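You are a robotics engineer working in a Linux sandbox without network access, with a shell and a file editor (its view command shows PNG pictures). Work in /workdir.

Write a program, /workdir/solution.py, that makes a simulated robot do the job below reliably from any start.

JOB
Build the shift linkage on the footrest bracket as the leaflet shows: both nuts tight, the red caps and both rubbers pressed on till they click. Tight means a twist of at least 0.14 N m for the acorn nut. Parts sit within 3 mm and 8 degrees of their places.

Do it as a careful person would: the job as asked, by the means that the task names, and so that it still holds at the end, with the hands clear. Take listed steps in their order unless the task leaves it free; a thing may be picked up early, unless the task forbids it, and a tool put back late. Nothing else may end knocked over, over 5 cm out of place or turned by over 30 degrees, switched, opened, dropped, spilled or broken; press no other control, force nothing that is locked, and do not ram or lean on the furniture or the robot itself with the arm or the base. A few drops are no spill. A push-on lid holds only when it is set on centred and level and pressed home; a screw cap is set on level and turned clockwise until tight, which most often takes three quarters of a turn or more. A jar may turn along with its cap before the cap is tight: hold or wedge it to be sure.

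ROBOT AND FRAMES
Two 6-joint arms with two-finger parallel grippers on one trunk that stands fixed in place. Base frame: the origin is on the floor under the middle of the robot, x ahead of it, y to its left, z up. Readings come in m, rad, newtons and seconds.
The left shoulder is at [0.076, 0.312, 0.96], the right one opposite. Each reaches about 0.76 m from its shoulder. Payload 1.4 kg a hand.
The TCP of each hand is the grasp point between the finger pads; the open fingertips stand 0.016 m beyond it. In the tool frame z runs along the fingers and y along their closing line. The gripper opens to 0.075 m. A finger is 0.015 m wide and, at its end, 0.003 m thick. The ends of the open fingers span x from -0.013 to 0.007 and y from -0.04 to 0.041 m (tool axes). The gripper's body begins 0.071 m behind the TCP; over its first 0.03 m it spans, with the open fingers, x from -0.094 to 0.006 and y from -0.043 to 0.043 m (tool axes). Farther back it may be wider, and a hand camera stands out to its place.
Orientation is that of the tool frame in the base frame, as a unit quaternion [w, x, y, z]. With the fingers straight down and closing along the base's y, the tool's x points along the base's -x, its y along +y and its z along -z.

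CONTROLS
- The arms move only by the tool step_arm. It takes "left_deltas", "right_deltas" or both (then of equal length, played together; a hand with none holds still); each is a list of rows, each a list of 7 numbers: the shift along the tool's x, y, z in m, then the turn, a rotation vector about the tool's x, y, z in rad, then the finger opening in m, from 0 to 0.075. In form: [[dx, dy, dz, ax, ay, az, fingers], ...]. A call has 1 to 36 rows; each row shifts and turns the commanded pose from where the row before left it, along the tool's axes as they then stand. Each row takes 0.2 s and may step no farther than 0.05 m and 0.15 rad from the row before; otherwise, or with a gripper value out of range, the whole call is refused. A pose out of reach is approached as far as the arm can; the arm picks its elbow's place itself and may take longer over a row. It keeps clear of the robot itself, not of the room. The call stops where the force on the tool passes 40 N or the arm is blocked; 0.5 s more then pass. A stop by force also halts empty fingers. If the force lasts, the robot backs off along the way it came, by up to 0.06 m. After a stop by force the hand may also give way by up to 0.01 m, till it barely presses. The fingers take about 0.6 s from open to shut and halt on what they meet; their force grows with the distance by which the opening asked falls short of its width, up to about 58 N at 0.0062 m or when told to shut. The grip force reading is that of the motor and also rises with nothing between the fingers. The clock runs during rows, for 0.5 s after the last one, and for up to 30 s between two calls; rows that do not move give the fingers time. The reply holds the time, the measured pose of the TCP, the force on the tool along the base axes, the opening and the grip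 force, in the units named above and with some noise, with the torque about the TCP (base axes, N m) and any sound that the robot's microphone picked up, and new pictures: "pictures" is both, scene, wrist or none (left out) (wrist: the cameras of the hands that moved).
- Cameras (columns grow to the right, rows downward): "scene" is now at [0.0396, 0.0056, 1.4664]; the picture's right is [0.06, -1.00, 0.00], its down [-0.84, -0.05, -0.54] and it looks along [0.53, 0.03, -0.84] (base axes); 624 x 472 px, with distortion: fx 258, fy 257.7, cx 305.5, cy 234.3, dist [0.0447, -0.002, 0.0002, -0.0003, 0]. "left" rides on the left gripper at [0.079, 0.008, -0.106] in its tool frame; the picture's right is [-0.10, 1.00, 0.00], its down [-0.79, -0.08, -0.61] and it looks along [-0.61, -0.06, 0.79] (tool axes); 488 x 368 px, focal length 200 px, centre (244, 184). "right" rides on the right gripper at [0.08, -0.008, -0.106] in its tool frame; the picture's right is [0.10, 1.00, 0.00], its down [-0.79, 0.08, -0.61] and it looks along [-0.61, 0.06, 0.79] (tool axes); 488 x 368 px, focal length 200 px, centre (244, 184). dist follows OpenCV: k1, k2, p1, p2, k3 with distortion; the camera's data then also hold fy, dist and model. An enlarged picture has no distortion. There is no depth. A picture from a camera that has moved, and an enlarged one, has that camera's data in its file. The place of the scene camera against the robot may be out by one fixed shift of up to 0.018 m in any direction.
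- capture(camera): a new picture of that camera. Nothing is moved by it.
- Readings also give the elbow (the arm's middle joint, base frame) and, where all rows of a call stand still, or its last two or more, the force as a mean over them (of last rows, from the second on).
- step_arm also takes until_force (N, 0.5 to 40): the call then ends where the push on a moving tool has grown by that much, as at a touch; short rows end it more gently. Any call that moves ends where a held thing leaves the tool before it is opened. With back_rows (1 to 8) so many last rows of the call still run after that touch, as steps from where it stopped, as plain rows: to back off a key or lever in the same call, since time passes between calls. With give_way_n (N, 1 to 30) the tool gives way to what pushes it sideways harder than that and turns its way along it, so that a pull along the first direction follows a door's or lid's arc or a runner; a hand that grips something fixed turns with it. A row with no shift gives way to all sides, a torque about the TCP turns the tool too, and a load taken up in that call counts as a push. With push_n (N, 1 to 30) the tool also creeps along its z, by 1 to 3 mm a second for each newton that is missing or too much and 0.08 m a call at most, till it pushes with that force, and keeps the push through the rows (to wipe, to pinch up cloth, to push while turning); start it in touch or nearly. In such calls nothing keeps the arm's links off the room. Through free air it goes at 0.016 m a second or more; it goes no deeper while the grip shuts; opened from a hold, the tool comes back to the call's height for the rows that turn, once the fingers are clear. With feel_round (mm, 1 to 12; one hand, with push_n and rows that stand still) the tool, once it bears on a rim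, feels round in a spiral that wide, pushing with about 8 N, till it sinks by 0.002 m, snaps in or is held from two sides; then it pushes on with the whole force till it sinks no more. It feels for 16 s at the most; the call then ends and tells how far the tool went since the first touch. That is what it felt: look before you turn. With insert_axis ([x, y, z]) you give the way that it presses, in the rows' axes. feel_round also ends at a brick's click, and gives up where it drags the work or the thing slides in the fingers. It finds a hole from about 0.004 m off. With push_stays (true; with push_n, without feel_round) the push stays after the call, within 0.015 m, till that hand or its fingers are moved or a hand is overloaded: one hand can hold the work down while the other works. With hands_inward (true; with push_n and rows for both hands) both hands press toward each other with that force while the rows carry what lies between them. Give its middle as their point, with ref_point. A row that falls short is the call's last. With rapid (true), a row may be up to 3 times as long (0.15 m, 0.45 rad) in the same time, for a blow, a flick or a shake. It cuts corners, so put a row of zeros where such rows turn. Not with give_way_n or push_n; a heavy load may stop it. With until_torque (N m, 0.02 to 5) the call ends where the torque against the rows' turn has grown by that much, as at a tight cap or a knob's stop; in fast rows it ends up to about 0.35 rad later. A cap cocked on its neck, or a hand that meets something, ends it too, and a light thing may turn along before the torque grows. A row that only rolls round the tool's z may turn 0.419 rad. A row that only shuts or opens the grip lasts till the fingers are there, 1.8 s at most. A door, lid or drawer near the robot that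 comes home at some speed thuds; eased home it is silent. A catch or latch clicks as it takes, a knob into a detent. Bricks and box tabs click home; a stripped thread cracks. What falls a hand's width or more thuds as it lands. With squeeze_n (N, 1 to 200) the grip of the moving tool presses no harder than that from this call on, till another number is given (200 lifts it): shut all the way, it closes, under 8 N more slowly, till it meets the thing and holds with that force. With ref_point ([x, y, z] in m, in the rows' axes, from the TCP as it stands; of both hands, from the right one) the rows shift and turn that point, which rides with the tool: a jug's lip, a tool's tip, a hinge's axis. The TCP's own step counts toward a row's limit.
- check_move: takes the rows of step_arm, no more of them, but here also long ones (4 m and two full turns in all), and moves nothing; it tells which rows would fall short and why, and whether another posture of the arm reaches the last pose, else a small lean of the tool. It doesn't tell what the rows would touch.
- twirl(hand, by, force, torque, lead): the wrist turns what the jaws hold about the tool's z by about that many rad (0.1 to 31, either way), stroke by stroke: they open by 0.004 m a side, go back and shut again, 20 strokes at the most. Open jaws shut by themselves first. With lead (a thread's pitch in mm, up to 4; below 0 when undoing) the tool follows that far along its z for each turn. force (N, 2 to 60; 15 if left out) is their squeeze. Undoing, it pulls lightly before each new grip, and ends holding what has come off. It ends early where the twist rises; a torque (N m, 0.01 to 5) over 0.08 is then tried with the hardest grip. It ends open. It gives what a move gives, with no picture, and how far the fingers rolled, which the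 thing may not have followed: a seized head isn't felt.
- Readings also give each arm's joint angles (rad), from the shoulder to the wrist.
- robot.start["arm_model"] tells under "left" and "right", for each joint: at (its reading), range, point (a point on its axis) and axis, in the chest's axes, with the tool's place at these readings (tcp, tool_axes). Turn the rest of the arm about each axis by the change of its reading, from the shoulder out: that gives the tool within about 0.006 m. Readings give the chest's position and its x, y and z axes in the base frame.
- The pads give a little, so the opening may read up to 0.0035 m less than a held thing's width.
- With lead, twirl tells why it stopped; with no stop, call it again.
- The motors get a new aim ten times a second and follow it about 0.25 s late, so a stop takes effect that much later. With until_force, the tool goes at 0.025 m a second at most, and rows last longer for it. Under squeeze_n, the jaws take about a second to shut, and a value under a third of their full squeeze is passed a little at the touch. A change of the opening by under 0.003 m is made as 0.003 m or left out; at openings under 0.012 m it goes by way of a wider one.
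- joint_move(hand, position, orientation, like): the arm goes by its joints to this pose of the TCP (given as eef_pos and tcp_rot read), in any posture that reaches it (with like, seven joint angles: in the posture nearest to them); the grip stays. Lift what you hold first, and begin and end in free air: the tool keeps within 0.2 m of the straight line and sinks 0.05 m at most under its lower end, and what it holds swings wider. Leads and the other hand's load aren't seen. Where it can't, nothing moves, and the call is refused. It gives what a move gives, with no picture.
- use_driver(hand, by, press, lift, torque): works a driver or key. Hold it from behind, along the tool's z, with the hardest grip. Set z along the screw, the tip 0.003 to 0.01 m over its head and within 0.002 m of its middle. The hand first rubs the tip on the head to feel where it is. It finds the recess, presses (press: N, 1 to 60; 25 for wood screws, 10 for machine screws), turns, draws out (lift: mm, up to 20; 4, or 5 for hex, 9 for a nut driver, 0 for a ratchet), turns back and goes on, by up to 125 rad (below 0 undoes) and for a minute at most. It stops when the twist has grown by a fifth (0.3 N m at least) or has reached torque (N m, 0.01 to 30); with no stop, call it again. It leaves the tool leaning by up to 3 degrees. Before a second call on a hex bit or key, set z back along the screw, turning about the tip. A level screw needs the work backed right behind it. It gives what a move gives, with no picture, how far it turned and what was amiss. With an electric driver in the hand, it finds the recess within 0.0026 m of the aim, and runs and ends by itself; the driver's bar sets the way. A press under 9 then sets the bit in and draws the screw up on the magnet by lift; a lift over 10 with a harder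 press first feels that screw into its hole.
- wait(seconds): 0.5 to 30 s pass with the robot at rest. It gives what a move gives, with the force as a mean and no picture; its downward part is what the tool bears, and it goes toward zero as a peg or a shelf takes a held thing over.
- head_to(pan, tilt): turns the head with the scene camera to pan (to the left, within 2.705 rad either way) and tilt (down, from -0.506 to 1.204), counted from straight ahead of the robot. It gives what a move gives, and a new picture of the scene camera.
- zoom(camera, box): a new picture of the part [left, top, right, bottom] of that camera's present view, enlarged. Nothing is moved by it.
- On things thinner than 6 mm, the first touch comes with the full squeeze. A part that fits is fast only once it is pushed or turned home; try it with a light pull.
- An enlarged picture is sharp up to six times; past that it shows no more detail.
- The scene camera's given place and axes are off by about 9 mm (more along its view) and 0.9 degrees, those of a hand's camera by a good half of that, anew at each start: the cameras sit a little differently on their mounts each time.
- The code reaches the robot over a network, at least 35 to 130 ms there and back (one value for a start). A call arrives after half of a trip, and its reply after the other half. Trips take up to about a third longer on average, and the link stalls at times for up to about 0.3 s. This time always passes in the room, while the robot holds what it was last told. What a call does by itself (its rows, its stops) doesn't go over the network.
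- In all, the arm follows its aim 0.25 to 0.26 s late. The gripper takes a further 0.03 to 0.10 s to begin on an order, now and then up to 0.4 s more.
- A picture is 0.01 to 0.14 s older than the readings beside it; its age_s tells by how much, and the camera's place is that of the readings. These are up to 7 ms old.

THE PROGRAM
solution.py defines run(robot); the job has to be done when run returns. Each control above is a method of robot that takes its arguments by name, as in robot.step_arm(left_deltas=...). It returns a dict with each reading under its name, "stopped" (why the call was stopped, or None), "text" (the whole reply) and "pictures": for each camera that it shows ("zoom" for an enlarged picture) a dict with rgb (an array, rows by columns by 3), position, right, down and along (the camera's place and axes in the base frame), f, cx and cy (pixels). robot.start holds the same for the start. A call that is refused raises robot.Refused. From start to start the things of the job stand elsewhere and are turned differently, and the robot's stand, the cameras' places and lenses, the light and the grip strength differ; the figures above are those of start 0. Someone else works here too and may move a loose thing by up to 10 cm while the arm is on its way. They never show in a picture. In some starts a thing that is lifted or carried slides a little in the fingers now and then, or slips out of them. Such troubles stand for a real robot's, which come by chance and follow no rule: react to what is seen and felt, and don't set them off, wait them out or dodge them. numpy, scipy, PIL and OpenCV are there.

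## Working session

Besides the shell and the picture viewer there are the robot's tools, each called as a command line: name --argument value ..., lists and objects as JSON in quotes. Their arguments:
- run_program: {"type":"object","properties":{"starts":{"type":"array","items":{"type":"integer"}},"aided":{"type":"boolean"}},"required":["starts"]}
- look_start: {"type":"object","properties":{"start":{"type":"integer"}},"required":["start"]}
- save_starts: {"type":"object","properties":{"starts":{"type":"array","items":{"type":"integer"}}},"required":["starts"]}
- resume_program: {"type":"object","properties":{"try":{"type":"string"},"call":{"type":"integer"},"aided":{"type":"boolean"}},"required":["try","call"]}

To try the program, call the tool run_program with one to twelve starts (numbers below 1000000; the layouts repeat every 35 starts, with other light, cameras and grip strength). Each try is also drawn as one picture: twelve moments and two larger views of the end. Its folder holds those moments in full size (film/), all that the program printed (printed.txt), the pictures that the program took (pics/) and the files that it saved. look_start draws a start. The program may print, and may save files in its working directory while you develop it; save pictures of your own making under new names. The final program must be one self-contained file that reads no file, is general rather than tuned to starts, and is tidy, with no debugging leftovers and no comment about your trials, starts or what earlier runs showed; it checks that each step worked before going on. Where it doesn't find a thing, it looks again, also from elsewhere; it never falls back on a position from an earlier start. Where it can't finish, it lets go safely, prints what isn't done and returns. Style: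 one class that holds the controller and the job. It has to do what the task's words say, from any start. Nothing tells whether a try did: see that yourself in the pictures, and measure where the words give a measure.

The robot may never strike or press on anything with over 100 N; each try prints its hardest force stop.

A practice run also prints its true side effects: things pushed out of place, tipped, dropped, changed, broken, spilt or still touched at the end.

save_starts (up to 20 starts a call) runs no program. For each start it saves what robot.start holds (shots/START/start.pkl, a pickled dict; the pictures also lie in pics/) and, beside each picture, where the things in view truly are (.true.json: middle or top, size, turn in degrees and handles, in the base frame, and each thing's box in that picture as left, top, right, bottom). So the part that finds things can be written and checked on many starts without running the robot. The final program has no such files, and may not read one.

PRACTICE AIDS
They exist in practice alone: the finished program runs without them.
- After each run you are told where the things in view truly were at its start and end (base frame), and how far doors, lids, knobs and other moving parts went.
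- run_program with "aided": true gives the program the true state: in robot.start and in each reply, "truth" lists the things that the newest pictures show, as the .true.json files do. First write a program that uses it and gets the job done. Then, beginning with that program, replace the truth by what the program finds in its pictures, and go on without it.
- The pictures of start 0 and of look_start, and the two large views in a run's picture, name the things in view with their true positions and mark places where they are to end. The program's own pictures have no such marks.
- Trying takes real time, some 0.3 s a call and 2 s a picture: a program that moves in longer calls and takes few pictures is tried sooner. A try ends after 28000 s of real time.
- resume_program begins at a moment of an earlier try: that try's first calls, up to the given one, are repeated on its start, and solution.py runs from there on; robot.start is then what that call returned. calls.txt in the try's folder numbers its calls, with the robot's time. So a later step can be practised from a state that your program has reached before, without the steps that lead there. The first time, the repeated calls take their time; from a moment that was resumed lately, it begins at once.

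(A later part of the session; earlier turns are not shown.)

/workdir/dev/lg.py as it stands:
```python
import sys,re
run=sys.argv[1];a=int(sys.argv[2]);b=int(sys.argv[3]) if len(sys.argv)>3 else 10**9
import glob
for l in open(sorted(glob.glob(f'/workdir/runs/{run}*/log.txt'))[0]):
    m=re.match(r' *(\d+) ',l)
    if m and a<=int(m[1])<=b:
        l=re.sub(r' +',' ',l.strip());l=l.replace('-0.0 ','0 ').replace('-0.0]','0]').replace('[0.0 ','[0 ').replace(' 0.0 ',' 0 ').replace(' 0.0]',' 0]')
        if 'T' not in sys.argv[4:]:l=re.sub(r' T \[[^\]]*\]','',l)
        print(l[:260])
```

```bash
cd /workdir; python3 dev/lg.py 028 400 520 | cut -c1-220 | tail -32
```

```text
449 step l 3 cmd [0.3 -0.2 25.0] at [91.8 201.7 35.9] F [2.4 -1.4 -1.2] w 18.6/26
451 look sc 0.76/541 d [-0.1 0.4 -0.9 0 0 0.1] built 0.00 0.68 0.00 0.00 lv 2.9 held 0.52 slid [-0.5 0.1 -0.1 0.1 -1.0 0.1] at [91.6 202.0 16.2] tilt [0.2 0.5] yaw 150.6 TRUE [91.0 202.0 26.0] t1 y150.0
452 step l 25 cmd [68.8 -158.3 57.8] at [-2.3 39.0 102.9] F [0.3 -1.0 0.4] w 18.6/26
454 look sc 0.76/1420 d [-1.0 0.5 0.3 0 0.1 0.1] built 0.00 0.64 0.35 0.00 lv 2.4 held 0.53 slid [-0.3 0.1 -0.1 0.1 -1.5 -0.4] at [-3.3 39.5 84.5] tilt [-1.1 -0.6] yaw -119.6 TRUE [-3.0 39.0 94.0] t1 y240.0
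455 step l 3 cmd [-1.0 0.4 -25.2] at [-4.7 39.9 77.7] F [1.7 -0.9 0.6] w 18.6/25
456 step l 1 cmd [0 0.2 0.2] at [-4.5 40.2 77.7] F [-0.6 0.5 -0.1] w 18.6/26
457 step l 1 cmd [-0.1 0 0.2] at [-5.6 40.7 74.6] F [-1.7 0.2 0.5] w 18.6/26
458 step l 1 cmd [0.6 -0.2 3.4] at [-5.7 41.5 75.8] F [1.9 -1.6 0] w 18.6/26
459 step l 1 cmd [0.7 -0.7 1.4] at [-5.1 40.7 77.2] F [0.2 0.6 -0.5] w 18.6/26
461 look sc 0.76/1325 d [-0.7 -1.2 0.1 0.1 0 -0.2] built 0.00 0.57 0.45 0.00 lv 2.5 held 0.49 slid [0 -0.2 -0.4 -0.1 -1.7 0.2] at [-6.0 39.0 58.8] tilt [0.4 -0.8] yaw -120.5 TRUE [-6.0 39.0 68.0] t1 y240.0
462 step l 1 cmd [0.6 0.8 0.3] at [-4.4 38.9 77.2] F [0.9 -0.6 -1.2] w 18.6/26
463 step l 1 cmd [-0.4 1.2 0.3] at [-4.8 40.1 78.0] F [-0.2 -0.1 -1.2] w 18.6/25
465 look sc 0.75/1315 d [-0.5 -0.4 -0.4 0 0.1 0] built 0.00 0.58 0.43 0.00 lv 2.4 held 0.54 slid [0.1 -0.2 -0.5 -0.2 -1.2 0.6] at [-5.7 38.9 59.3] tilt [0.4 0.1] yaw -120.9 TRUE [-6.0 39.0 68.0] t1 y239.0
466 step l 1 cmd [0.3 0.7 0] at [-5.0 40.4 77.1] F [0.8 -0.2 0.1] w 18.6/26
468 look sc 0.75/1328 d [-0.1 0.1 0.5 0 0.0 0] built 0.00 0.56 0.36 0.00 lv 2.5 held 0.52 slid [0.1 -0.2 -0.4 -0.1 -1.1 0.3] at [-5.4 39.6 59.2] tilt [0.4 0.1] yaw -120.6 TRUE [-5.0 40.0 68.0] t1 y239.0
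469 step l 1 cmd [0.2 0.2 -2.5] at [-4.6 40.6 76.5] F [-0.5 0.2 -0.6] w 18.6/26
471 look sc 0.75/1337 d [0 -0.2 0 0.1 0 0] built 0.00 0.60 0.32 0.00 lv 2.5 held 0.53 slid [0.1 -0.2 -0.4 -0.1 -1.1 0.3] at [-4.8 39.5 58.1] tilt [0.1 0.2] yaw -120.6 TRUE [-5.0 40.0 67.0] t1 y240.0
472 step l 1 cmd [-0.2 0.3 -2.5] at [-3.4 41.2 75.9] F [0.4 0.1 -0.8] w 18.6/25
474 look sc 0.75/1320 d [0 0.3 0.2 0 0 0] built 0.00 0.60 0.40 0.00 lv 2.5 held 0.48 slid [0.1 -0.2 -0.4 -0.1 -1.1 0.3] at [-3.5 40.6 57.7] tilt [0 0.3] yaw -120.5 TRUE [-4.0 41.0 67.0] t1 y240.0
475 step l 1 cmd [-0.9 -0.5 -2.5] at [-4.3 41.9 73.6] F [1.1 -0.1 0.1] w 18.6/26
477 look sc 0.76/1339 d [0.1 0.4 0 0 0.1 0] built 0.00 0.61 0.41 0.00 lv 2.5 held 0.39 slid [0.1 -0.2 -0.4 -0.1 -1.1 0.3] at [-4.3 41.4 55.2] tilt [-0.1 0.2] yaw -120.5 TRUE [-5.0 40.0 64.0] t4 y242.0
478 step l 1 cmd [-0.4 -1.0 -2.5] at [-4.4 40.8 72.8] F [1.8 -0.6 1.9] w 18.3/30
480 look sc 0.75/1351 d [0.4 1.4 -0.2 0 0 0.2] built 0.00 0.61 0.47 0.00 lv 2.5 held 0.44 slid [0.1 -0.2 -0.4 -0.1 -1.1 0.3] at [-4.1 41.3 54.2] tilt [-0.2 0.2] yaw -120.5 TRUE [-5.0 40.0 63.0] t0 y241.0
481 step l 1 cmd [-1.7 0.3 -2.5] at [-4.3 42.2 72.2] F [-1.3 0.5 2.0] w 18.3/29
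483 look sc 0.75/1337 d [0.3 -0.1 0.4 -0.1 0 0] built 0.00 0.61 0.46 0.00 lv 2.5 held 0.48 slid [0.1 -0.2 -0.4 -0.1 -1.1 0.3] at [-4.1 41.4 54.1] tilt [-0.2 0.1] yaw -120.3 TRUE [-5.0 40.0 63.0] t0 y241.0
484 step l 1 cmd [-1.7 0.2 -2.5] at [-3.9 42.5 72.4] F [-1.4 1.0 3.2] w 18.3/29
486 look sc 0.77/1343 d [-0.1 -0.3 0.1 0.1 -0.1 -0.1] built 0.00 0.62 0.49 0.00 lv 2.5 held 0.47 slid [0.1 -0.2 -0.4 -0.1 -1.1 0.3] at [-4.1 41.4 54.1] tilt [-0.2 0.2] yaw -120.2 TRUE [-5.0 40.0 63.0] t0 y241.0
487 step l 1 cmd [-1.7 0.2 -2.5] at [-4.1 41.8 72.5] F [1.0 1.3 4.7] w 18.3/29
489 look sc 0.75/1339 d [0.1 0.4 0 -0.1 0 0.1] built 0.00 0.63 0.50 0.00 lv 2.5 held 0.46 slid [0.1 -0.2 -0.4 -0.1 -1.1 0.3] at [-4.1 41.4 54.1] tilt [-0.2 0.1] yaw -120.2 TRUE [-5.0 40.0 63.0] t0 y241.0
490 step l 1 cmd [-1.7 0.2 -2.5] at [-4.1 42.2 72.1] F [-0.8 1.6 3.9] w 18.3/29
492 look sc 0.75/1336 d [0.1 -0.1 0.5 0 -0.1 0] built 0.00 0.60 0.41 0.00 lv 2.5 held 0.45 slid [0.1 -0.2 -0.4 -0.1 -1.1 0.3] at [-4.1 41.4 54.2] tilt [-0.1 0] yaw -120.0 TRUE [-5.0 40.0 63.0] t0 y241.0
492 [0.1 0. 0. 0. 0. 0.2 0.2 0.3 0.3 0.6 inf inf inf inf inf inf inf inf inf inf inf inf inf 0.1]
```

```bash
cd /workdir && ls && wc -l src/* dev/*.py && ls runs | tail -8 && df -h . | tail -1
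```

```text
dev
mont.py
pics
runs
shots
solution.py
src
start0
tmp
   151 src/a_geom.py
    96 src/b_shape.py
   204 src/c_parts.py
   149 src/d_vision.py
   151 src/e_find.py
    76 src/f_arm.py
   152 src/g_plan.py
    36 src/h_steps.py
   298 src/i_ctrl.py
    67 dev/base.py
    10 dev/build.py
    46 dev/bundle.py
    33 dev/common.py
    26 dev/e1.py
    25 dev/e2.py
    42 dev/e3.py
    29 dev/e4.py
    17 dev/e5.py
    39 dev/e6.py
    50 dev/f1.py
    69 dev/hooks.py
    25 dev/k1.py
     9 dev/k2.py
    15 dev/k3.py
    16 dev/k4.py
    18 dev/k5.py
    24 dev/k6.py
    40 dev/k7.py
    11 dev/k8.py
    29 dev/k9.py
     9 dev/lg.py
    30 dev/m1.py
    20 dev/m2.py
    10 dev/m3.py
    34 dev/m4.py
    15 dev/m5.py
    12 dev/m6.py
    27 dev/n1.py
    29 dev/n2.py
    22 dev/n3.py
    15 dev/n4.py
    13 dev/p1.py
     8 dev/p2.py
    36 dev/probe.py
    17 dev/r1.py
    14 dev/refit.py
    73 dev/s1.py
    17 dev/s2.py
    14 dev/show.py
    31 dev/truth.py
   226 dev/vis.py
     5 dev/x0.py
    11 dev/x1.py
     9 dev/x2.py
  2650 total
023_start1
024_start1
025_start1
026_start1
027_start1
028_start1
old0
old1
/dev/vda        252G  2.6G   79G   4% /
```

```bash
cd /workdir && cat src/a_geom.py src/b_shape.py src/c_parts.py
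```

```text
"""Builds the shift linkage on the footrest bracket with two arms and three cameras.

Lengths are in mm and angles in rad. Poses are 4 x 4 matrices in the work frame, which has its
origin on the tray floor under the middle of the bracket, y along the bracket and z up.
"""
from itertools import product
from types import SimpleNamespace as Record

import cv2
import numpy as np
from scipy.spatial.transform import Rotation

DEG = np.pi / 180
EX, EY, EZ = np.eye(3)
EYE = np.eye(4)
HANDS = ("left", "right")


# ---------------------------------------------------------------- rigid motions

def unit(v):
    return v / np.maximum(np.linalg.norm(v, axis=-1, keepdims=True), 1e-12)


def rot(vector):
    vector = np.array(vector, float)
    return Rotation.from_rotvec(vector.reshape(-1, 3)).as_matrix().reshape(*vector.shape, 3)


def rotvec(R):
    return Rotation.from_matrix(np.array(R).reshape(-1, 3, 3)).as_rotvec().reshape(R.shape[:-1])


def pose(p=(0, 0, 0), R=np.eye(3)):
    p = np.asarray(p, float)
    T = np.zeros((*np.broadcast_shapes(p.shape[:-1], R.shape[:-2]), 4, 4))
    T[..., :3, :3], T[..., :3, 3], T[..., 3, 3] = R, p, 1
    return T


def turn(axis, angle):
    return pose(R=rot(np.multiply.outer(angle, axis)))


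def inv(T):
    R = np.swapaxes(T[..., :3, :3], -1, -2)
    return pose(-(R @ T[..., :3, 3:])[..., 0], R)


def apply(T, points):
    points = np.asarray(points, float)
    shift = T[..., :3, 3] if points.ndim == 1 else T[..., None, :3, 3]
    return points @ np.swapaxes(T[..., :3, :3], -1, -2) + shift


def nudged(T, step):
    """T shifted, and turned about its own origin, by a step along the outer axes."""
    return pose(T[..., :3, 3] + step[..., :3], rot(step[..., 3:]) @ T[..., :3, :3])


def gap(A, B):
    """The step that nudges A into B."""
    R = B[..., :3, :3] @ np.swapaxes(A[..., :3, :3], -1, -2)
    return np.concatenate([B[..., :3, 3] - A[..., :3, 3], rotvec(R)], -1)


def raised(T, height):
    return pose(np.multiply.outer(height, EZ)) @ T


def wrap(angle, period=2 * np.pi):
    return (angle + period / 2) % period - period / 2


def angle_about(axis, a, b):
    def dot(u, v):
        return (u * v).sum(-1)
    return np.arctan2(dot(np.cross(a, b), axis), dot(a, b) - dot(a, axis) * dot(b, axis))


def heading(T):
    return np.arctan2(T[..., 1, 0], T[..., 0, 0])


def downward(yaw, lean=0.0):
    """Fingers down with the camera on the side opposite yaw; they lean toward yaw by lean."""
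    return turn(EZ, yaw) @ turn(EY, np.pi - np.asarray(lean))


# ---------------------------------------------------------------- arm kinematics

def make_chain(model, chest):
    used = [0, 1, 3, 4, 5, 6]
    points = (np.array(model["point"])[used] + chest) * 1000
    axes = unit(np.array(model["axis"])[used])
    axes[2] = axes[3] = axes[1]
    tool = pose((np.array(model["tcp"]) + chest) * 1000,
                Rotation.from_matrix(np.transpose(model["tool_axes"])).as_matrix())
    wrist = points[5] + axes[5] * ((points[4] - points[5]) @ axes[5])
    return Record(at=np.array(model["at"])[used], limits=np.array(model["range"])[used],
                  points=points, axes=axes, tool=tool, wrist=wrist)


def forward(chain, q):
    """Tool poses and Jacobians for joint angles."""
    T, axes, points = EYE, [], []
    for axis, point, angle in zip(chain.axes, chain.points, np.moveaxis(q - chain.at, -1, 0)):
        T = T @ pose(point) @ turn(axis, angle) @ pose(-point)
        axes.append(T[..., :3, :3] @ axis)
        points.append(apply(T, point))
    T = T @ chain.tool
    columns = [np.concatenate([np.cross(a, T[..., :3, 3] - p), a], -1) for a, p in zip(axes, points)]
    return T, np.stack(columns, -1)


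def backward(chain, T):
    """Joint angles for tool poses; the elbow's is NaN where the arm is too short."""
    p, a = chain.points, chain.axes
    out = unit(np.cross(a[1], EZ))
    out *= np.sign(out @ (chain.wrist - p[0]))
    up = np.cross(a[1], out)

    def flat(v):
        return v @ out + 1j * (v @ up)

    M = T @ inv(chain.tool)
    swing = angle_about(a[0], out, apply(M, chain.wrist) - p[0])
    M = pose(p[0]) @ turn(a[0], -swing) @ pose(-p[0]) @ M
    roll_axis = M[..., :3, :3] @ a[5]
    bend_axis = unit(np.cross(a[1], roll_axis)) * np.sign(np.cross(a[1], a[5]) @ a[4])
    pitch = np.angle(flat(bend_axis) / flat(a[4]))
    reach = flat(apply(M, chain.wrist) - p[1]) - flat(chain.wrist - p[3]) * np.exp(1j * pitch)
    upper, fore = flat(p[2] - p[1]), flat(p[3] - p[2])
    with np.errstate(invalid="ignore"):
        fold = np.arccos((abs(reach) ** 2 - abs(upper) ** 2 - abs(fore) ** 2) / (2 * abs(upper * fore)))
    elbow = fold * np.sign(np.angle(fore / upper)) - np.angle(fore / upper)
    shoulder = np.angle(reach) - np.angle(upper + fore * np.exp(1j * elbow))
    R = rot(np.multiply.outer(pitch, a[1]))
    bend = angle_about(bend_axis, R @ a[5], roll_axis)
    roll = angle_about(roll_axis, bend_axis, M[..., :3, :3] @ a[4])
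    q = chain.at + np.stack([swing, shoulder, elbow, pitch - shoulder - elbow, bend, roll], -1)
    middle = chain.limits.mean(1)
    return middle + wrap(q - middle)


def joint_room(chain, q):
    """How far the nearest joint is from its limit."""
    room = np.minimum(q - chain.limits[:, 0], chain.limits[:, 1] - q)
    return np.nan_to_num(room, nan=-1.0).min(-1)


# ---------------------------------------------------------------- shapes

def circle(radius, at=(0, 0), corners=32, span=(0, 360)):
    angles = np.linspace(*span, corners, endpoint=span != (0, 360)) * DEG
    return np.c_[np.cos(angles), np.sin(angles)] * radius + at


def rectangle(length, width, at=(0, 0), radius=0):
    corners = np.array([[1, 1], [-1, 1], [-1, -1], [1, -1]]) * [length / 2 - radius, width / 2 - radius]
    if not radius:
        return corners + at
    return np.vstack([circle(radius, c + at, 6, (90 * k, 90 * k + 90)) for k, c in enumerate(corners)])


def solid(outline, low, high, top=None, at=EYE, rims="lh", bore=False, sides=True):
    """A convex outline drawn up from low to high. rims names the ends that show as edges."""
    count = len(outline)
    A = np.c_[outline, np.full(count, low)]
    B = np.c_[outline if top is None else top, np.full(count, high)]
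    A2, B2, up = np.roll(A, -1, 0), np.roll(B, -1, 0), np.tile(EZ, (count, 1))
    normals = unit(np.cross(A2 - A + B2 - B, B - A))
    before = np.roll(normals, 1, 0)
    edges = [np.zeros((0, 13))]
    if "l" in rims:
        edges.append(np.c_[A, A2, -up if bore else normals, -up, np.zeros(count)])
    if "h" in rims:
        edges.append(np.c_[B, B2, up if bore else normals, up, np.zeros(count)])
    if sides and not bore:
        edges.append(np.c_[A, B, normals, before, (normals * before).sum(1) > 0.85])
    edges, R = np.vstack(edges), at[:3, :3]
    faces = np.vstack([normals, -EZ, EZ]) @ R.T
    corners = apply(at, np.vstack([A, B]))
    middle = corners.mean(0)
    return Record(
        edges=np.c_[apply(at, edges[:, :3]), apply(at, edges[:, 3:6]),
                    edges[:, 6:9] @ R.T, edges[:, 9:12] @ R.T, edges[:, 12]],
        faces=faces, offsets=(faces * apply(at, np.vstack([A, A[0], B[0]]))).sum(1), bore=bore,
        corners=corners, middle=middle, radius=np.linalg.norm(corners - middle, axis=1).max())


def cylinder(radius, low, high, centre=(0, 0), top=None, corners=32, **options):
    top = None if top is None else circle(top, centre, corners)
    return solid(circle(radius, centre, corners), low, high, top, **options)


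def stud(radius, low, high, centre, chamfer):
    return [cylinder(radius, low, high - chamfer, centre, corners=20, rims=""),
            cylinder(radius, high - chamfer, high, centre, radius - chamfer, 20, rims="h")]


def bar(length, half_width, height, direction):
    outline = np.vstack([[12, -half_width], circle(half_width, (length, 0), 9, (-90, 90)), [12, half_width]])
    return solid(outline, 0, height, at=turn(EZ, direction))


def make_shape(solids, like=None):
    """Solids together with points along their edges."""
    edges = np.vstack([s.edges for s in solids])
    owner = np.concatenate([np.full(len(s.edges), k) for k, s in enumerate(solids)])
    counts = np.maximum(1, np.linalg.norm(edges[:, 3:6] - edges[:, :3], axis=1).round()).astype(int)
    index = np.repeat(np.arange(len(edges)), counts)
    share = np.concatenate([(np.arange(n) + 0.5) / n for n in counts])
    if like is not None:
        index, share = like.index, like.share
    edges, owner = edges[index], owner[index]
    points = edges[:, :3] + (edges[:, 3:6] - edges[:, :3]) * share[:, None]
    keep = np.ones(len(points), bool)
    for k, s in enumerate(solids):
        if not s.bore and like is None:
            depth = points @ s.faces.T - s.offsets
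            buried = (depth < 0.05).all(1) & ((depth > -0.3).sum(1) <= 1)
            keep &= ~(buried & (owner != k) & ~np.array([o.bore for o in solids])[owner])
    edges = edges[keep]
    return Record(solids=[s for s in solids if not s.bore], points=points[keep], index=index[keep], share=share[keep],
                  along=unit(edges[:, 3:6] - edges[:, :3]), normals=(edges[:, 6:9], edges[:, 9:12]),
                  smooth=edges[:, 12] > 0)


def hidden(shape, eye, points, slack=0.15):
    """Which points the shape covers, seen from eye; a negative slack widens the shape."""
    rays = points - eye
    lengths = (rays * rays).sum(1)
    covered = np.zeros(len(points), bool)
    for s in shape.solids:
        share = np.clip(rays @ (s.middle - eye) / lengths, 0, 1)
        miss = eye + share[:, None] * rays - s.middle
        near = np.flatnonzero(((miss * miss).sum(1) < (s.radius + 2) ** 2) & ~covered)
        if len(near):
            speed = rays[near] @ s.faces.T
            with np.errstate(all="ignore"):
                meet = (s.offsets - slack - s.faces @ eye) / speed
            enter = np.maximum(np.where(speed < 0, meet, 0).max(1), 0)
            covered[near] = enter < np.minimum(np.where(speed >= 0, meet, 1).min(1), 1)
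    return covered


# ---------------------------------------------------------------- the station, the parts, the hand

PIVOT, SHAFT, POST = (-5, 40), (-5, -100), (20, 100)
CRANK = 45
TOE = (75, -30)
TRAY = (-125, 175, -330, 330)
MAT_LEVEL = -4


def station_solids():
    casting = [np.vstack([circle(21.31 - inset, SHAFT, 10, (181, 354)), circle(23.27 - inset, POST, 10, (-6, 148)),
                          [inset - 28.56, 44.49]]) for inset in (0, 1.80)]
    along_x, along_y = turn(EY, np.pi / 2), turn(EX, np.pi / 2)
    return [
        solid(rectangle(109.41, 269.42), 1.57, 14),
        solid(casting[0], 14, 21.52, rims="l"),
        solid(casting[0], 21.52, 23.90, casting[1], rims="", sides=False),
        solid(casting[0], 14, 21.52, rims="h", sides=False),
        *[cylinder(16.18, 23.90, 26, centre) for centre in (PIVOT, SHAFT, POST)],
        *[cylinder(7.02, 23.90, 27.06, (0, y), corners=6, rims="h", sides=False) for y in (-5, -55)],
        *stud(5.05, 26, 55.77, PIVOT, 0.98),
        solid(rectangle(12.12, 12.12, SHAFT), 26, 42.67, rims="h"),
        *stud(5.05, 42.67, 55.77, SHAFT, 0.98),
        *stud(8.85, 26, 106.57, POST, 1.90),
        solid(rectangle(35.03, 169.97, (120, -10)), 1.57, 8),
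        *[solid(rectangle(25.78, 19.76, (120, y)), 8, 16.05, rims="h") for y in (60, -80)],
        solid(rectangle(39.91, 39.91, (-75, 255)), 1.57, 8),
        *[cylinder(2.33, -310, 310, corners=12, rims="", at=pose([25 + 147.15 * side, 0, 5.02]) @ along_y) for side in (1, -1)],
        *[cylinder(2.33, -130, 130, corners=12, rims="", at=pose([25, 327.17 * side, 5.02]) @ along_x) for side in (1, -1)]]


def bushing_solids():
    return [cylinder(13.8, 0, 3.9), cylinder(8.8, 3.9, 15.8), cylinder(5.35, 0, 15.8, bore=True)]


def lever_solids():
    return [cylinder(17.85, 0, 12.0), cylinder(9.3, 0, 12.0, bore=True),
            bar(CRANK, 7.46, 11.7, np.pi), bar(np.hypot(*TOE), 7.46, 11.7, np.arctan2(*TOE[::-1])),
            *stud(3.0, 11.7, 27.9, (-CRANK, 0), 0.6), *stud(4.95, 11.7, 47.9, TOE, 1.2)]


def washer_solids():
    return [cylinder(13.8, 0, 2.9), cylinder(5.8, 0, 2.9, bore=True)]


def arm_solids():
    return [cylinder(15.85, 0, 18.6), solid(rectangle(12.4, 12.4), 0, 18.6, bore=True),
            bar(CRANK, 7.6, 15.6, np.pi), *stud(2.9, 15.6, 32.5, (-CRANK, 0), 0.6)]


def nut_solids():
    radii, levels = 8.2 * np.cos(np.arange(5) * 0.37), 11.6 + 7.4 * np.sin(np.arange(5) * 0.37)
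    return [cylinder(10.97, 0, 11.6, corners=6),
            *[cylinder(radii[k], *levels[k:k + 2], top=radii[k + 1], corners=24, rims="") for k in range(4)]]


def rod_solids():
    ends = [(0, 70), (0, -70)]
    return [*[cylinder(9.0, 0, 7.9, end) for end in ends], *[cylinder(3.4, 0, 7.9, end, bore=True) for end in ends],
            *[solid(rectangle(7.0, 16, (0, y)), 0.9, 7.1) for y in (54, -54)],
            cylinder(3.1, -46, 46, corners=16, at=pose([0, 0, 4]) @ turn(EX, np.pi / 2), rims="")]


def cap_solids():
    return [cylinder(7.45, 0, 13.3), cylinder(7.45, 13.3, 14.4, top=2, rims="", sides=False)]


def rubber_solids(radius, core, bore, start, width, ribs, neck, lip, length, crown):
    return [*[cylinder(radius, 8 * k + start, 8 * k + start + width, corners=24) for k in range(ribs)],
            cylinder(core, 0, neck, corners=24, rims=""), cylinder(bore, 0, 10, corners=24, rims="l", bore=True),
            cylinder(core, neck, lip, top=radius, corners=24, rims="h"),
            cylinder(radius, lip, length, top=crown, corners=24, rims="h")]


def peg_rubber_solids():
    return rubber_solids(16.9, 15.5, 9.3, 0.5, 4.5, 10, 80.0, 85.0, 87.0, 14.5)


def toe_rubber_solids():
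    return rubber_solids(10.9, 9.6, 5.3, 0.5, 4.5, 5, 38.5, 41.5, 43.0, 9.0)


FINGER_LAYERS = [  # z, then the back in x and the inner and outer face in y; the front is at x = 6
    (16, -4.74, 0, 2.37), (14, -6.67, 0, 3.05), (4, -16.16, 0, 4.84), (-8, -26.8, 0.63, 6.91),
    (-14, -32.2, 1.02, 8.7), (-22, -39.6, 1.52, 12.11), (-34, -50.12, 2.24, 17.15), (-44, -60.28, 2.86, 21.34)]


def finger_solids(side, opening=0):
    outlines = [np.array([[6, outer], [back, outer], [back, inner], [6, inner]])[::side] * [1, side]
                + [0, side * opening / 2] for _, back, inner, outer in FINGER_LAYERS]
    return [solid(outlines[k + 1], FINGER_LAYERS[k + 1][0], FINGER_LAYERS[k][0], outlines[k], rims="" if k else "h")
            for k in range(len(outlines) - 1)]


STATION = make_shape(station_solids())
FINGERS = {side: make_shape(finger_solids(side)) for side in (1, -1)}
PALM = make_shape([solid(rectangle(100, 130, (-44, 0)), -200, -44)])


def hand_screens(opening):
    return [(FINGERS[side], pose([0, side * opening / 2, 0])) for side in (1, -1)] + [(PALM, EYE)]


def box_points(low, high, spacing):
    axes = [np.linspace(a, b, int(np.ceil((b - a) / spacing)) + 1) for a, b in zip(low, high)]
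    points = np.array(list(product(*axes)))
    return points[(np.isclose(points, low) | np.isclose(points, high)).any(1)]


BODY_POINTS = np.vstack([box_points((-100, -55, -100), (8, 55, -53), 24),
                         box_points((-80, -38, -240), (-8, 38, -120), 40),
                         apply(pose([79.5, 0, -106]) @ turn(EY, -0.66), box_points((-60, -21, -14), (13, 21, 13), 22))])


def finger_points():
    layers, points = np.array(FINGER_LAYERS)[::-1], []
    for z in (16, 11, 5, -2, -10, -19, -28, -37, -45):
        back, inner, outer = (np.interp(z, layers[:, 0], layers[:, k]) for k in (1, 2, 3))
        points += product(np.linspace(back, 6, int((6 - back) / (7 if z > -5 else 12)) + 2),
                          np.outer([-1, 1], [inner + 0.01, outer]).ravel(), [z])
    return np.array(points)


HAND_POINTS = np.vstack([finger_points(), BODY_POINTS])
HAND_MARGINS = np.digitize(-HAND_POINTS[:, 2], [5, 40])


def hand_points(opening):
    outward = np.sign(HAND_POINTS[:, 1:2]) * (HAND_POINTS[:, 2:] > -50) * EY
    return HAND_POINTS + np.multiply.outer(opening, outward) / 2


def rest(width, tips, yaws=(0,), spots=((0, 0),), leans=(-20, -10, 0, 10, 20, 30, 38, 45), lying=EYE, rolls=(EYE,)):
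    """A way in which a part stands or lies on level ground, with the grips that take it from there.

    Of the fingertips' heights and their spots, the earlier ones are preferred.
    """
    grips, costs = [], []
    for (i, tip), (j, spot), yaw, lean, roll in product(enumerate(tips), enumerate(spots), yaws, leans, rolls):
        fingers = roll @ pose([*spot, tip + 0.8 * bool(lean)]) @ downward(yaw * DEG, lean * DEG)
        grips.append(inv(lying) @ fingers @ pose([-0.5 - 7 * np.sin(lean * DEG), 0, -16]))
        costs.append(0.5 * i + 0.3 * j + 2 * (1 + fingers[2, 2]))
    return Record(pose=lying, widths=np.full(len(grips), width), grips=np.array(grips), costs=np.array(costs))


def joined(a, b):
    """One rest with the grips of two; those of the second are a last resort."""
    return Record(pose=a.pose, widths=np.r_[a.widths, b.widths], grips=np.vstack([a.grips, b.grips]),
                  costs=np.r_[a.costs, b.costs + 1.5])


def on_side(axis_height, length):
    return pose([-length / 2, 0, axis_height]) @ turn(EY, np.pi / 2)


def both_ways(*yaws):
    return [yaw + half for yaw in yaws for half in (0, 180)]


ROUND = 24


def turns(count):
    return turn(EZ, np.arange(count) * 2 * np.pi / count)


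def make_kind(solids, symmetry, squeeze, *rests):
    """A kind of part; grips in which the open hand would touch it are left out."""
    shape = make_shape(solids)
    for way in rests:
        way.turned = symmetry < ROUND or abs(way.pose[2, 2]) < 0.5
        points = apply(way.grips, hand_points(way.widths + 10))
        free = np.all([(points @ s.faces.T - s.offsets > 2).any(-1)
                       | (np.linalg.norm(points - s.middle, axis=-1) > s.radius + 2) for s in shape.solids], (0, 2))
        way.grips, way.widths, way.costs = way.grips[free], way.widths[free], way.costs[free]
    return Record(shape=shape, symmetry=symmetry, squeeze=squeeze, rests=rests)


ROD_ROLLS = pose([0, 0, 4]) @ turn(EY, np.arange(-40, 41, 10) * DEG) @ pose([0, 0, -4])
KINDS = {
    "bushing": make_kind(bushing_solids(), ROUND, 30, rest(17.6, [6.5])),
    "lever": make_kind(lever_solids(), 1, 45, rest(35.7, [2.5, 5], both_ways(-40, -25, -10, 5, 20))),
    "washer": make_kind(washer_solids(), ROUND, 25, rest(27.6, [-2.5], leans=(-10, 0, 10, 20))),
    "arm": make_kind(arm_solids(), 1, 45, rest(31.7, [5, 9], both_ways(-40, -20, 0, 20, 40))),
    "nut": make_kind(nut_solids(), 6, 30, rest(19, [2.5, 5])),
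    "rod": make_kind(rod_solids(), 2, 45, rest(6.2, [-2], [90], [(0, 0), (0, 18), (0, -18), (0, 34), (0, -34)],
                                               leans=(-10, 0, 10, 20, 30), rolls=ROD_ROLLS)),
    "cap": make_kind(cap_solids(), ROUND, 12, rest(14.9, [3, 5.5, 7.5])),
    "peg rubber": make_kind(peg_rubber_solids(), ROUND, 20,
                            rest(33, [4, 9, 12], both_ways(0), [(12, 0), (24, 0), (0, 0)], lying=on_side(16.3, 87)), rest(33, [58])),
    "toe rubber": make_kind(toe_rubber_solids(), ROUND, 15,
                            joined(rest(21, [2, 5], both_ways(0), [(3, 0), (9, 0)], lying=on_side(10.5, 43)),
                                   rest(43, [2, 6, 9], both_ways(90), lying=on_side(10.5, 43))), rest(21, [22])),
}


def make_part(kind, T, way=None):
    return Record(kind=kind, shape=KINDS[kind].shape, pose=T, way=way, score=0.0)


def ground_level(x, y):
    return 0 if TRAY[0] < x < TRAY[1] and TRAY[2] < y < TRAY[3] else MAT_LEVEL
```

```bash
cd /workdir && cat src/d_vision.py src/e_find.py
```

```text
# ---------------------------------------------------------------- matching shapes to pictures

def make_view(picture):
    axes = np.transpose([picture[name] for name in ("right", "down", "along")])
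    rgb = np.asarray(picture["rgb"])
    return Record(rgb=rgb, f=picture["f"], centre=np.array([picture["cx"], picture["cy"]]) - 0.5,
                  size=np.array(rgb.shape[1::-1]), maps={},
                  pose=pose(np.array(picture["position"]) * 1000, Rotation.from_matrix(axes).as_matrix()),
                  tones=cv2.GaussianBlur(np.sqrt(rgb.astype(np.float32) + 8) * 16, (0, 0), 0.8))


def project(view, points):
    return points[..., :2] / np.maximum(points[..., 2:], 1e-3) * view.f + view.centre


def in_frame(view, pixels, margin=3):
    return ((pixels > margin) & (pixels < view.size - 1 - margin)).all(-1)


def outline(view, shape, T, screens=(), spacing=4):
    """Visible edge points of a shape at T (camera frame): indices, pixels and normals."""
    eye = inv(T)[:3, 3]
    front, front2 = (((eye - shape.points) * n).sum(1) > 0 for n in shape.normals)
    index = np.flatnonzero(np.where(shape.smooth, front != front2, front | front2))
    points = apply(T, shape.points[index])
    pixels = project(view, points)
    normals = unit(project(view, points + 0.1 * shape.along[index] @ T[:3, :3].T) - pixels)[:, ::-1] * [1, -1]
    cells = np.c_[pixels // spacing, np.arctan2(*normals.T) % np.pi // 0.8] @ [1e6, 1e2, 1]
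    keep = np.flatnonzero(in_frame(view, pixels) & (points[:, 2] > 10))
    keep = keep[~hidden(shape, eye, shape.points[index[keep]])]
    keep = keep[np.unique(cells[keep], return_index=True)[1]]
    for screen, place, slack in screens:
        back = inv(place)
        keep = keep[~hidden(screen, back[:3, 3], apply(back, points[keep]), slack)]
    return index[keep], pixels[keep], normals[keep]


def find_edges(view, pixels, normals, reach):
    """Distance along each normal to the likeliest edge, and that edge's weight."""
    steps = np.arange(-reach - 1, reach + 1.01, 0.5)
    profile = 0
    for side in (-1.5, 0, 1.5):
        spots = (pixels + side * normals[:, ::-1] * [1, -1])[:, None] + steps[:, None] * normals[:, None]
        profile = profile + cv2.remap(view.tones, spots.astype(np.float32), None, cv2.INTER_LINEAR,
                                      borderMode=cv2.BORDER_REPLICATE)
    slope = np.linalg.norm(profile[:, 2:] - profile[:, :-2], axis=2) / 3
    a, b, c, steps = slope[:, :-2], slope[:, 1:-1], slope[:, 2:], steps[2:-2]
    merit = np.where((b >= a) & (b > c), np.sqrt(b) * np.exp(-0.5 * (steps / (0.6 * reach)) ** 2), 0)
    best = np.arange(len(pixels)), merit.argmax(1)
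    weight = np.where(merit[best] > 0, np.clip((b[best] - 2.5) / 10, 0, 1), 0)
    shift = steps[best[1]] + 0.25 * (a - c)[best] / np.minimum((a - 2 * b + c)[best], -1e-6)
    return np.where(weight > 0, shift, 0), weight


def edge_maps(view, shrink):
    """How strongly each pixel shows an edge, for twelve directions."""
    if shrink not in view.maps:
        tones = cv2.resize(view.tones, None, fx=1 / shrink, fy=1 / shrink, interpolation=cv2.INTER_AREA)
        gx, gy = (cv2.Sobel(tones, cv2.CV_32F, k, 1 - k, scale=1 / 8) for k in (1, 0))
        xx, xy, yy = (gx * gx).sum(2), (gx * gy).sum(2), (gy * gy).sum(2)
        power = xx + yy + 1e-6
        strength = np.sqrt(power) / (np.sqrt(power) + 5)
        maps = []
        for angle in np.arange(12) * np.pi / 6:
            response = strength * np.maximum(0, ((xx - yy) * np.cos(angle) + 2 * xy * np.sin(angle)) / power) ** 2
            maps.append(cv2.GaussianBlur(response, (0, 0), 1.1) - cv2.GaussianBlur(response, (0, 0), 7))
        view.maps[shrink] = np.array(maps, np.float32)
    return view.maps[shrink]


def best_shift(view, pixels, normals, reach, shrink=1):
    """The shift in pixels, up to reach, that lays an outline best on the picture, and its merit."""
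    maps, r = edge_maps(view, shrink), int(reach / shrink)
    bins = np.round(np.arctan2(normals[:, 1], normals[:, 0]) / np.pi * 12).astype(int) % 12
    total = np.zeros((2 * r + 1, 2 * r + 1), np.float32)
    for (x, y), k in zip((np.round((pixels + 0.5) / shrink - 0.5).astype(int) - r).tolist(), bins):
        patch = maps[k, max(y, 0):max(y + 2 * r + 1, 0), max(x, 0):max(x + 2 * r + 1, 0)]
        top, left = max(-y, 0), max(-x, 0)
        total[top:top + patch.shape[0], left:left + patch.shape[1]] += patch
    row, column = np.unravel_index(total.argmax(), total.shape)
    return np.array([column - r, row - r]) * shrink, float(total[row, column])


def spread(shift, tilt):
    """A pose's covariance from its deviations along and about x, y and z."""
    return np.diag(np.r_[np.broadcast_to(shift, 3), np.broadcast_to(tilt, 3)] ** 2 + 1e-10)


def target(shape, T, doubt=None, riding=False):
    """A shape to match; it rides with the camera's carrier or stands in the work frame."""
    return Record(shape=shape, pose=T, prior=T, doubt=doubt, riding=riding, score=0.0, count=0)


def match(views, carrier, doubt, mount, targets, screens=(), reaches=(6, 4, 3, 2, 2), start=None):
    """Fits the pose of a camera's carrier, and of the targets in doubt, to the pictures' edges.

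    Screens ride with the carrier and only cover things. Returns the carrier's pose and the
    information that the pictures hold about it; targets get their pose and score.
    """
    T = carrier if start is None else start
    loose = [t for t in targets if t.doubt is not None]
    slots = {id(t): slice(6 * k + 6, 6 * k + 12) for k, t in enumerate(loose)}
    priors = np.zeros((6 * len(loose) + 6,) * 2)
    for k, covariance in enumerate([doubt] + [t.doubt for t in loose]):
        priors[6 * k:6 * k + 6, 6 * k:6 * k + 6] = np.linalg.inv(covariance)

    def seen_from(t):
        return inv(mount if t.riding else T @ mount)

    for reach in reaches:
        covers = [(shape, inv(mount) @ place, -0.7) for shape, place in screens]
        found = []
        for t in targets:
            others = covers + [(o.shape, seen_from(o) @ o.pose, 0.15) for o in targets if o is not t]
            for view in views:
                index, pixels, normals = outline(view, t.shape, seen_from(t) @ t.pose, others)
                if len(index):
                    shift, weight = find_edges(view, pixels, normals, reach)
                    found.append((t, view, index, pixels + shift[:, None] * normals, normals, weight))
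        for _ in range(3):
            H = priors.copy()
            b = priors @ np.concatenate([gap(T, carrier)] + [gap(t.pose, t.prior) for t in loose])
            for t in targets:
                t.score = t.count = 0
            for t, view, index, edges, normals, weight in found:
                V, points = seen_from(t), apply(t.pose, t.shape.points[index])
                P = apply(V, points)
                miss = ((edges - project(view, P)) * normals).sum(1)
                scale = view.f / P[:, 2]
                slope = np.c_[normals, -(normals * P[:, :2]).sum(1) / P[:, 2]] * scale[:, None] @ V[:3, :3]
                J = np.zeros((len(index), len(b)))
                if not t.riding:
                    J[:, :6] = -np.c_[slope, np.cross(points - T[:3, 3], slope)]
                if t.doubt is not None:
                    J[:, slots[id(t)]] = np.c_[slope, np.cross(points - t.pose[:3, 3], slope)]
                trust = weight / (1 + (miss / (0.3 * reach)) ** 2) ** 2 / (0.4 + 0.04 * scale ** 2)
                H += J.T @ (J * trust[:, None])
                b += J.T @ (trust * miss)
                t.score += (weight * (abs(miss) < 0.8 + 0.1 * scale)).sum()
                t.count += len(index)
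            step = np.linalg.solve(H, b)
            T = nudged(T, step[:6])
            for t in loose:
                t.pose = nudged(t.pose, step[slots[id(t)]])
    for t in targets:
        t.score /= max(t.count, 1)
    return T, np.linalg.inv(np.linalg.inv(H)[:6, :6]) - priors[:6, :6]


def sweep(view, shape, guesses, reach, screens=(), shrink=1, keep=4):
    """The best of several guesses (camera frame), each slid across the picture by up to reach pixels."""
    found = []
    for T in guesses:
        index, pixels, normals = outline(view, shape, T, screens, 3 + 2 * shrink)
        if len(index) > 10:
            shift, merit = best_shift(view, pixels, normals, reach, shrink)
            middle = apply(T, shape.points[index]).mean(0)
            moved = middle + np.r_[shift, 0] * middle[2] / view.f
            found.append((merit / len(index) ** 0.5, pose(R=rot(np.cross(unit(middle), unit(moved)))) @ T))
    return [T for _, T in sorted(found, key=lambda item: -item[0])[:keep]]


def likely_poses(T, doubt, count):
    draws = np.random.default_rng(0).normal(size=(count // 2, 6)) @ np.linalg.cholesky(doubt).T
    return nudged(T, np.vstack([np.zeros(6), draws, -draws]))


def find_carrier(views, carrier, doubt, mount, targets, screens, guesses, reach, shrink=1):
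    """Like match, from a rough start: the first target, the station, is swept for in the first view."""
    covers = [(shape, inv(mount) @ place, -0.7) for shape, place in screens]
    best = (-1, carrier)
    for T in [inv(carrier @ mount), *sweep(views[0], targets[0].shape, guesses, reach, covers, shrink)]:
        T, _ = match(views[:1], carrier, doubt, mount, targets[:1], screens, (7, 5, 3, 2), inv(mount @ T))
        best = max(best, (targets[0].score, T), key=lambda item: item[0])
    return match(views, carrier, doubt, mount, targets, screens, (5, 3, 2, 2), best[1])


def find_tool(view, T, doubt, mount, targets, screens):
    """The tool's pose from one wide view; the more it is in doubt, the more guesses are tried."""
    blur = np.sqrt(np.trace(doubt[:3, :3]) + 150 ** 2 * np.trace(doubt[3:, 3:]))
    if blur < 2:
        return match([view], T, doubt, mount, targets, screens, (6, 4, 3))[0]
    guesses = inv(likely_poses(T, 2 * doubt, int(min(5 * blur, 50))) @ mount)
    return find_carrier([view], T, 4 * doubt, mount, targets, screens, guesses, min(4 + 3 * blur, 35))[0]


def find_mount(sightings, nominal):
    """A hand camera's pose on its tool, from views of the fingers at known openings."""
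    mount, doubt, scores = nominal, spread(4, 0.006), []
    for view, opening in sightings:
        fingers = target(make_shape(finger_solids(1, opening) + finger_solids(-1, opening)), EYE)
        guesses = [inv(mount @ pose([0, 0, depth])) for depth in (-8, -4, 0, 4, 8)]
        mount, information = find_carrier([view], mount, doubt, EYE, [fingers], (), guesses, 0.11 * view.f)
        doubt = np.linalg.inv(np.linalg.inv(doubt) + information / 4)
        scores.append(fingers.score)
    return mount, min(scores)


def plan_view(views, camera, area, scale=1.0):
    """The pictures of one camera joined into one that looks straight down on an area."""
    eye = camera[:3, 3]
    flat = pose(eye, np.diag([1.0, -1, -1]))
    size = (np.array([area[1] - area[0], area[3] - area[2]]) * scale).astype(int)
    view = Record(f=scale * eye[2], centre=np.array([eye[0] - area[0], area[3] - eye[1]]) * scale, size=size,
                  pose=flat, maps={}, tones=np.zeros((size[1], size[0], 3), np.float32))
    grid = np.dstack([*np.meshgrid(np.arange(size[0]), np.arange(size[1])), np.zeros(size[::-1])])
    rays = (grid - np.r_[view.centre, -view.f]) @ (inv(camera) @ flat)[:3, :3].T
    for source in views:
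        pixels = project(source, rays).astype(np.float32)
        inside = in_frame(source, pixels) | (source is views[0])
        view.tones[inside] = cv2.remap(source.tones, pixels, None, cv2.INTER_LINEAR,
                                       borderMode=cv2.BORDER_REPLICATE)[inside]
    return view


def silhouette(view, shape, T):
    mask = np.zeros(view.size[::-1], np.uint8)
    for s in shape.solids:
        cv2.fillConvexPoly(mask, cv2.convexHull(project(view, apply(T, s.corners)).round().astype(np.int32)), 1)
    return mask


def grown(image, radius):
    return cv2.dilate(image, cv2.getStructuringElement(cv2.MORPH_ELLIPSE, (2 * radius + 1,) * 2))


def blank(plan, shape, T):
    """Takes the edges of a known thing out of a plan view."""
    edge_maps(plan, 1)[:, grown(silhouette(plan, shape, inv(plan.pose) @ T), 2) > 0] = -0.02


def colour(plan, shape, T):
    """Log colour of a shape's inside, and of the ground round it."""
    mask = silhouette(plan, shape, inv(plan.pose) @ T)
    return [np.log(np.median(plan.tones[region > 0], axis=0) ** 2 / 256 - 7)
            for region in (mask, grown(mask, 8) - grown(mask, 3))]


def candidates(plan, kind, rests, area):
    """Likely places of a part in a plan view: (merit, rest, pose of its ground frame), best first."""
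    shape, found = SHAPES[kind], []
    columns, rows = (np.linspace(a, b, 2 * int(np.ceil((b - a) / 215)) + 1) for a, b in (area[:2], area[2:]))
    reach = max(columns[1] - columns[0], rows[1] - rows[0]) * plan.f / plan.pose[2, 3]
    for way in rests:
        radius = np.linalg.norm(apply(way.pose, shape.points)[:, :2], axis=1).max()
        yaws = [0] if way.period is None else np.linspace(0, way.period * DEG, int(way.period * radius / 250) + 3)[1:]
        for x in columns[1::2]:
            for y in rows[1::2]:
                for ground in pose([x, y, -1]) @ turn(EZ, yaws):
                    T = inv(plan.pose) @ ground @ way.pose
                    index, pixels, normals = outline(plan, shape, T, spacing=3 if radius < 30 else 5)
                    shift, merit = best_shift(plan, pixels, normals, reach)
                    depth = apply(T, shape.points[index])[:, 2].mean()
                    found.append((merit / len(index) ** 0.7, way, pose(np.r_[shift * [1, -1] * depth / plan.f, 0]) @ ground))
    return sorted(found, key=lambda item: -item[0])


def on_ground(camera, ground):
    """A ground frame moved along the line of sight to the level of the tray or the mat."""
    eye, spot = camera[:3, 3], ground[:3, 3]
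    level = ground_level(*spot[:2])
    return pose(eye + (spot - eye) * (eye[2] - level) / (eye[2] - spot[2]), ground[:3, :3])


def sweep_level(view, camera, part, screens, reach):
    """A part's pose moved and turned on the level to where the view shows it best."""
    middle = apply(part.pose, part.shape.points.mean(0))
    spun = part.way.turned and [-0.2, -0.1, 0, 0.1, 0.2] or [0]
    guesses = [pose(middle) @ turn(EZ, yaw) @ pose(-middle) @ part.pose for yaw in spun]
    eye, found = camera[:3, 3], []
    pixels = reach * view.f / np.linalg.norm(middle - eye)
    for T in sweep(view, part.shape, inv(camera) @ guesses, pixels, screens, keep=2):
        motion = camera @ T @ inv(part.pose)
        ray = apply(motion, middle) - eye
        found.append(pose(eye + ray * (middle[2] - eye[2]) / ray[2]) @ turn(EZ, heading(motion) * part.way.turned)
                     @ pose(-middle) @ part.pose)
    return found


def log_colours(plan):
    """The plan view's log colours, counted from the grey of the bracket's plate."""
    logs = np.log(np.maximum(plan.tones ** 2 / 256 - 5, 1))
    spots = project(plan, apply(inv(plan.pose), np.linspace([-45, -120, 13], [-45, 120, 13], 60))).astype(int)
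    return logs - np.median(logs[spots[:, 1], spots[:, 0]], axis=0)


def clutter_map(plan):
    """Heights of what stands round the mat: the leaflet leans back, and other things are low."""
    x, y = np.meshgrid(*(np.arange(size) + corner for size, corner in zip(MAP_SIZE, MAP_CORNER)))
    pixels = project(plan, apply(inv(plan.pose), np.dstack([x, y, np.full(x.shape, MAT_LEVEL)]))).astype(np.float32)
    red, green, blue = cv2.split(cv2.remap(log_colours(plan), pixels, None, cv2.INTER_NEAREST,
                                           borderMode=cv2.BORDER_REPLICATE))
    strange = (np.maximum(green, blue) - red < 0.17) & (x > TRAY[1])
    low, tall = (cv2.morphologyEx(mask.astype(np.uint8), cv2.MORPH_OPEN, np.ones((47, 47), np.uint8))
                 for mask in (strange, strange & (red - blue < 0.4)))
    depth = np.maximum.accumulate(tall | (x > 200) & (abs(y) > 500), axis=1).cumsum(1)
    heights = np.where(depth > 0, np.minimum(10 + 1.8 * depth, 270), MAT_LEVEL)
    return np.maximum(heights, np.where(low | (abs(y) > 432) & (x > -170), 50, MAT_LEVEL)).astype(np.int16)
```

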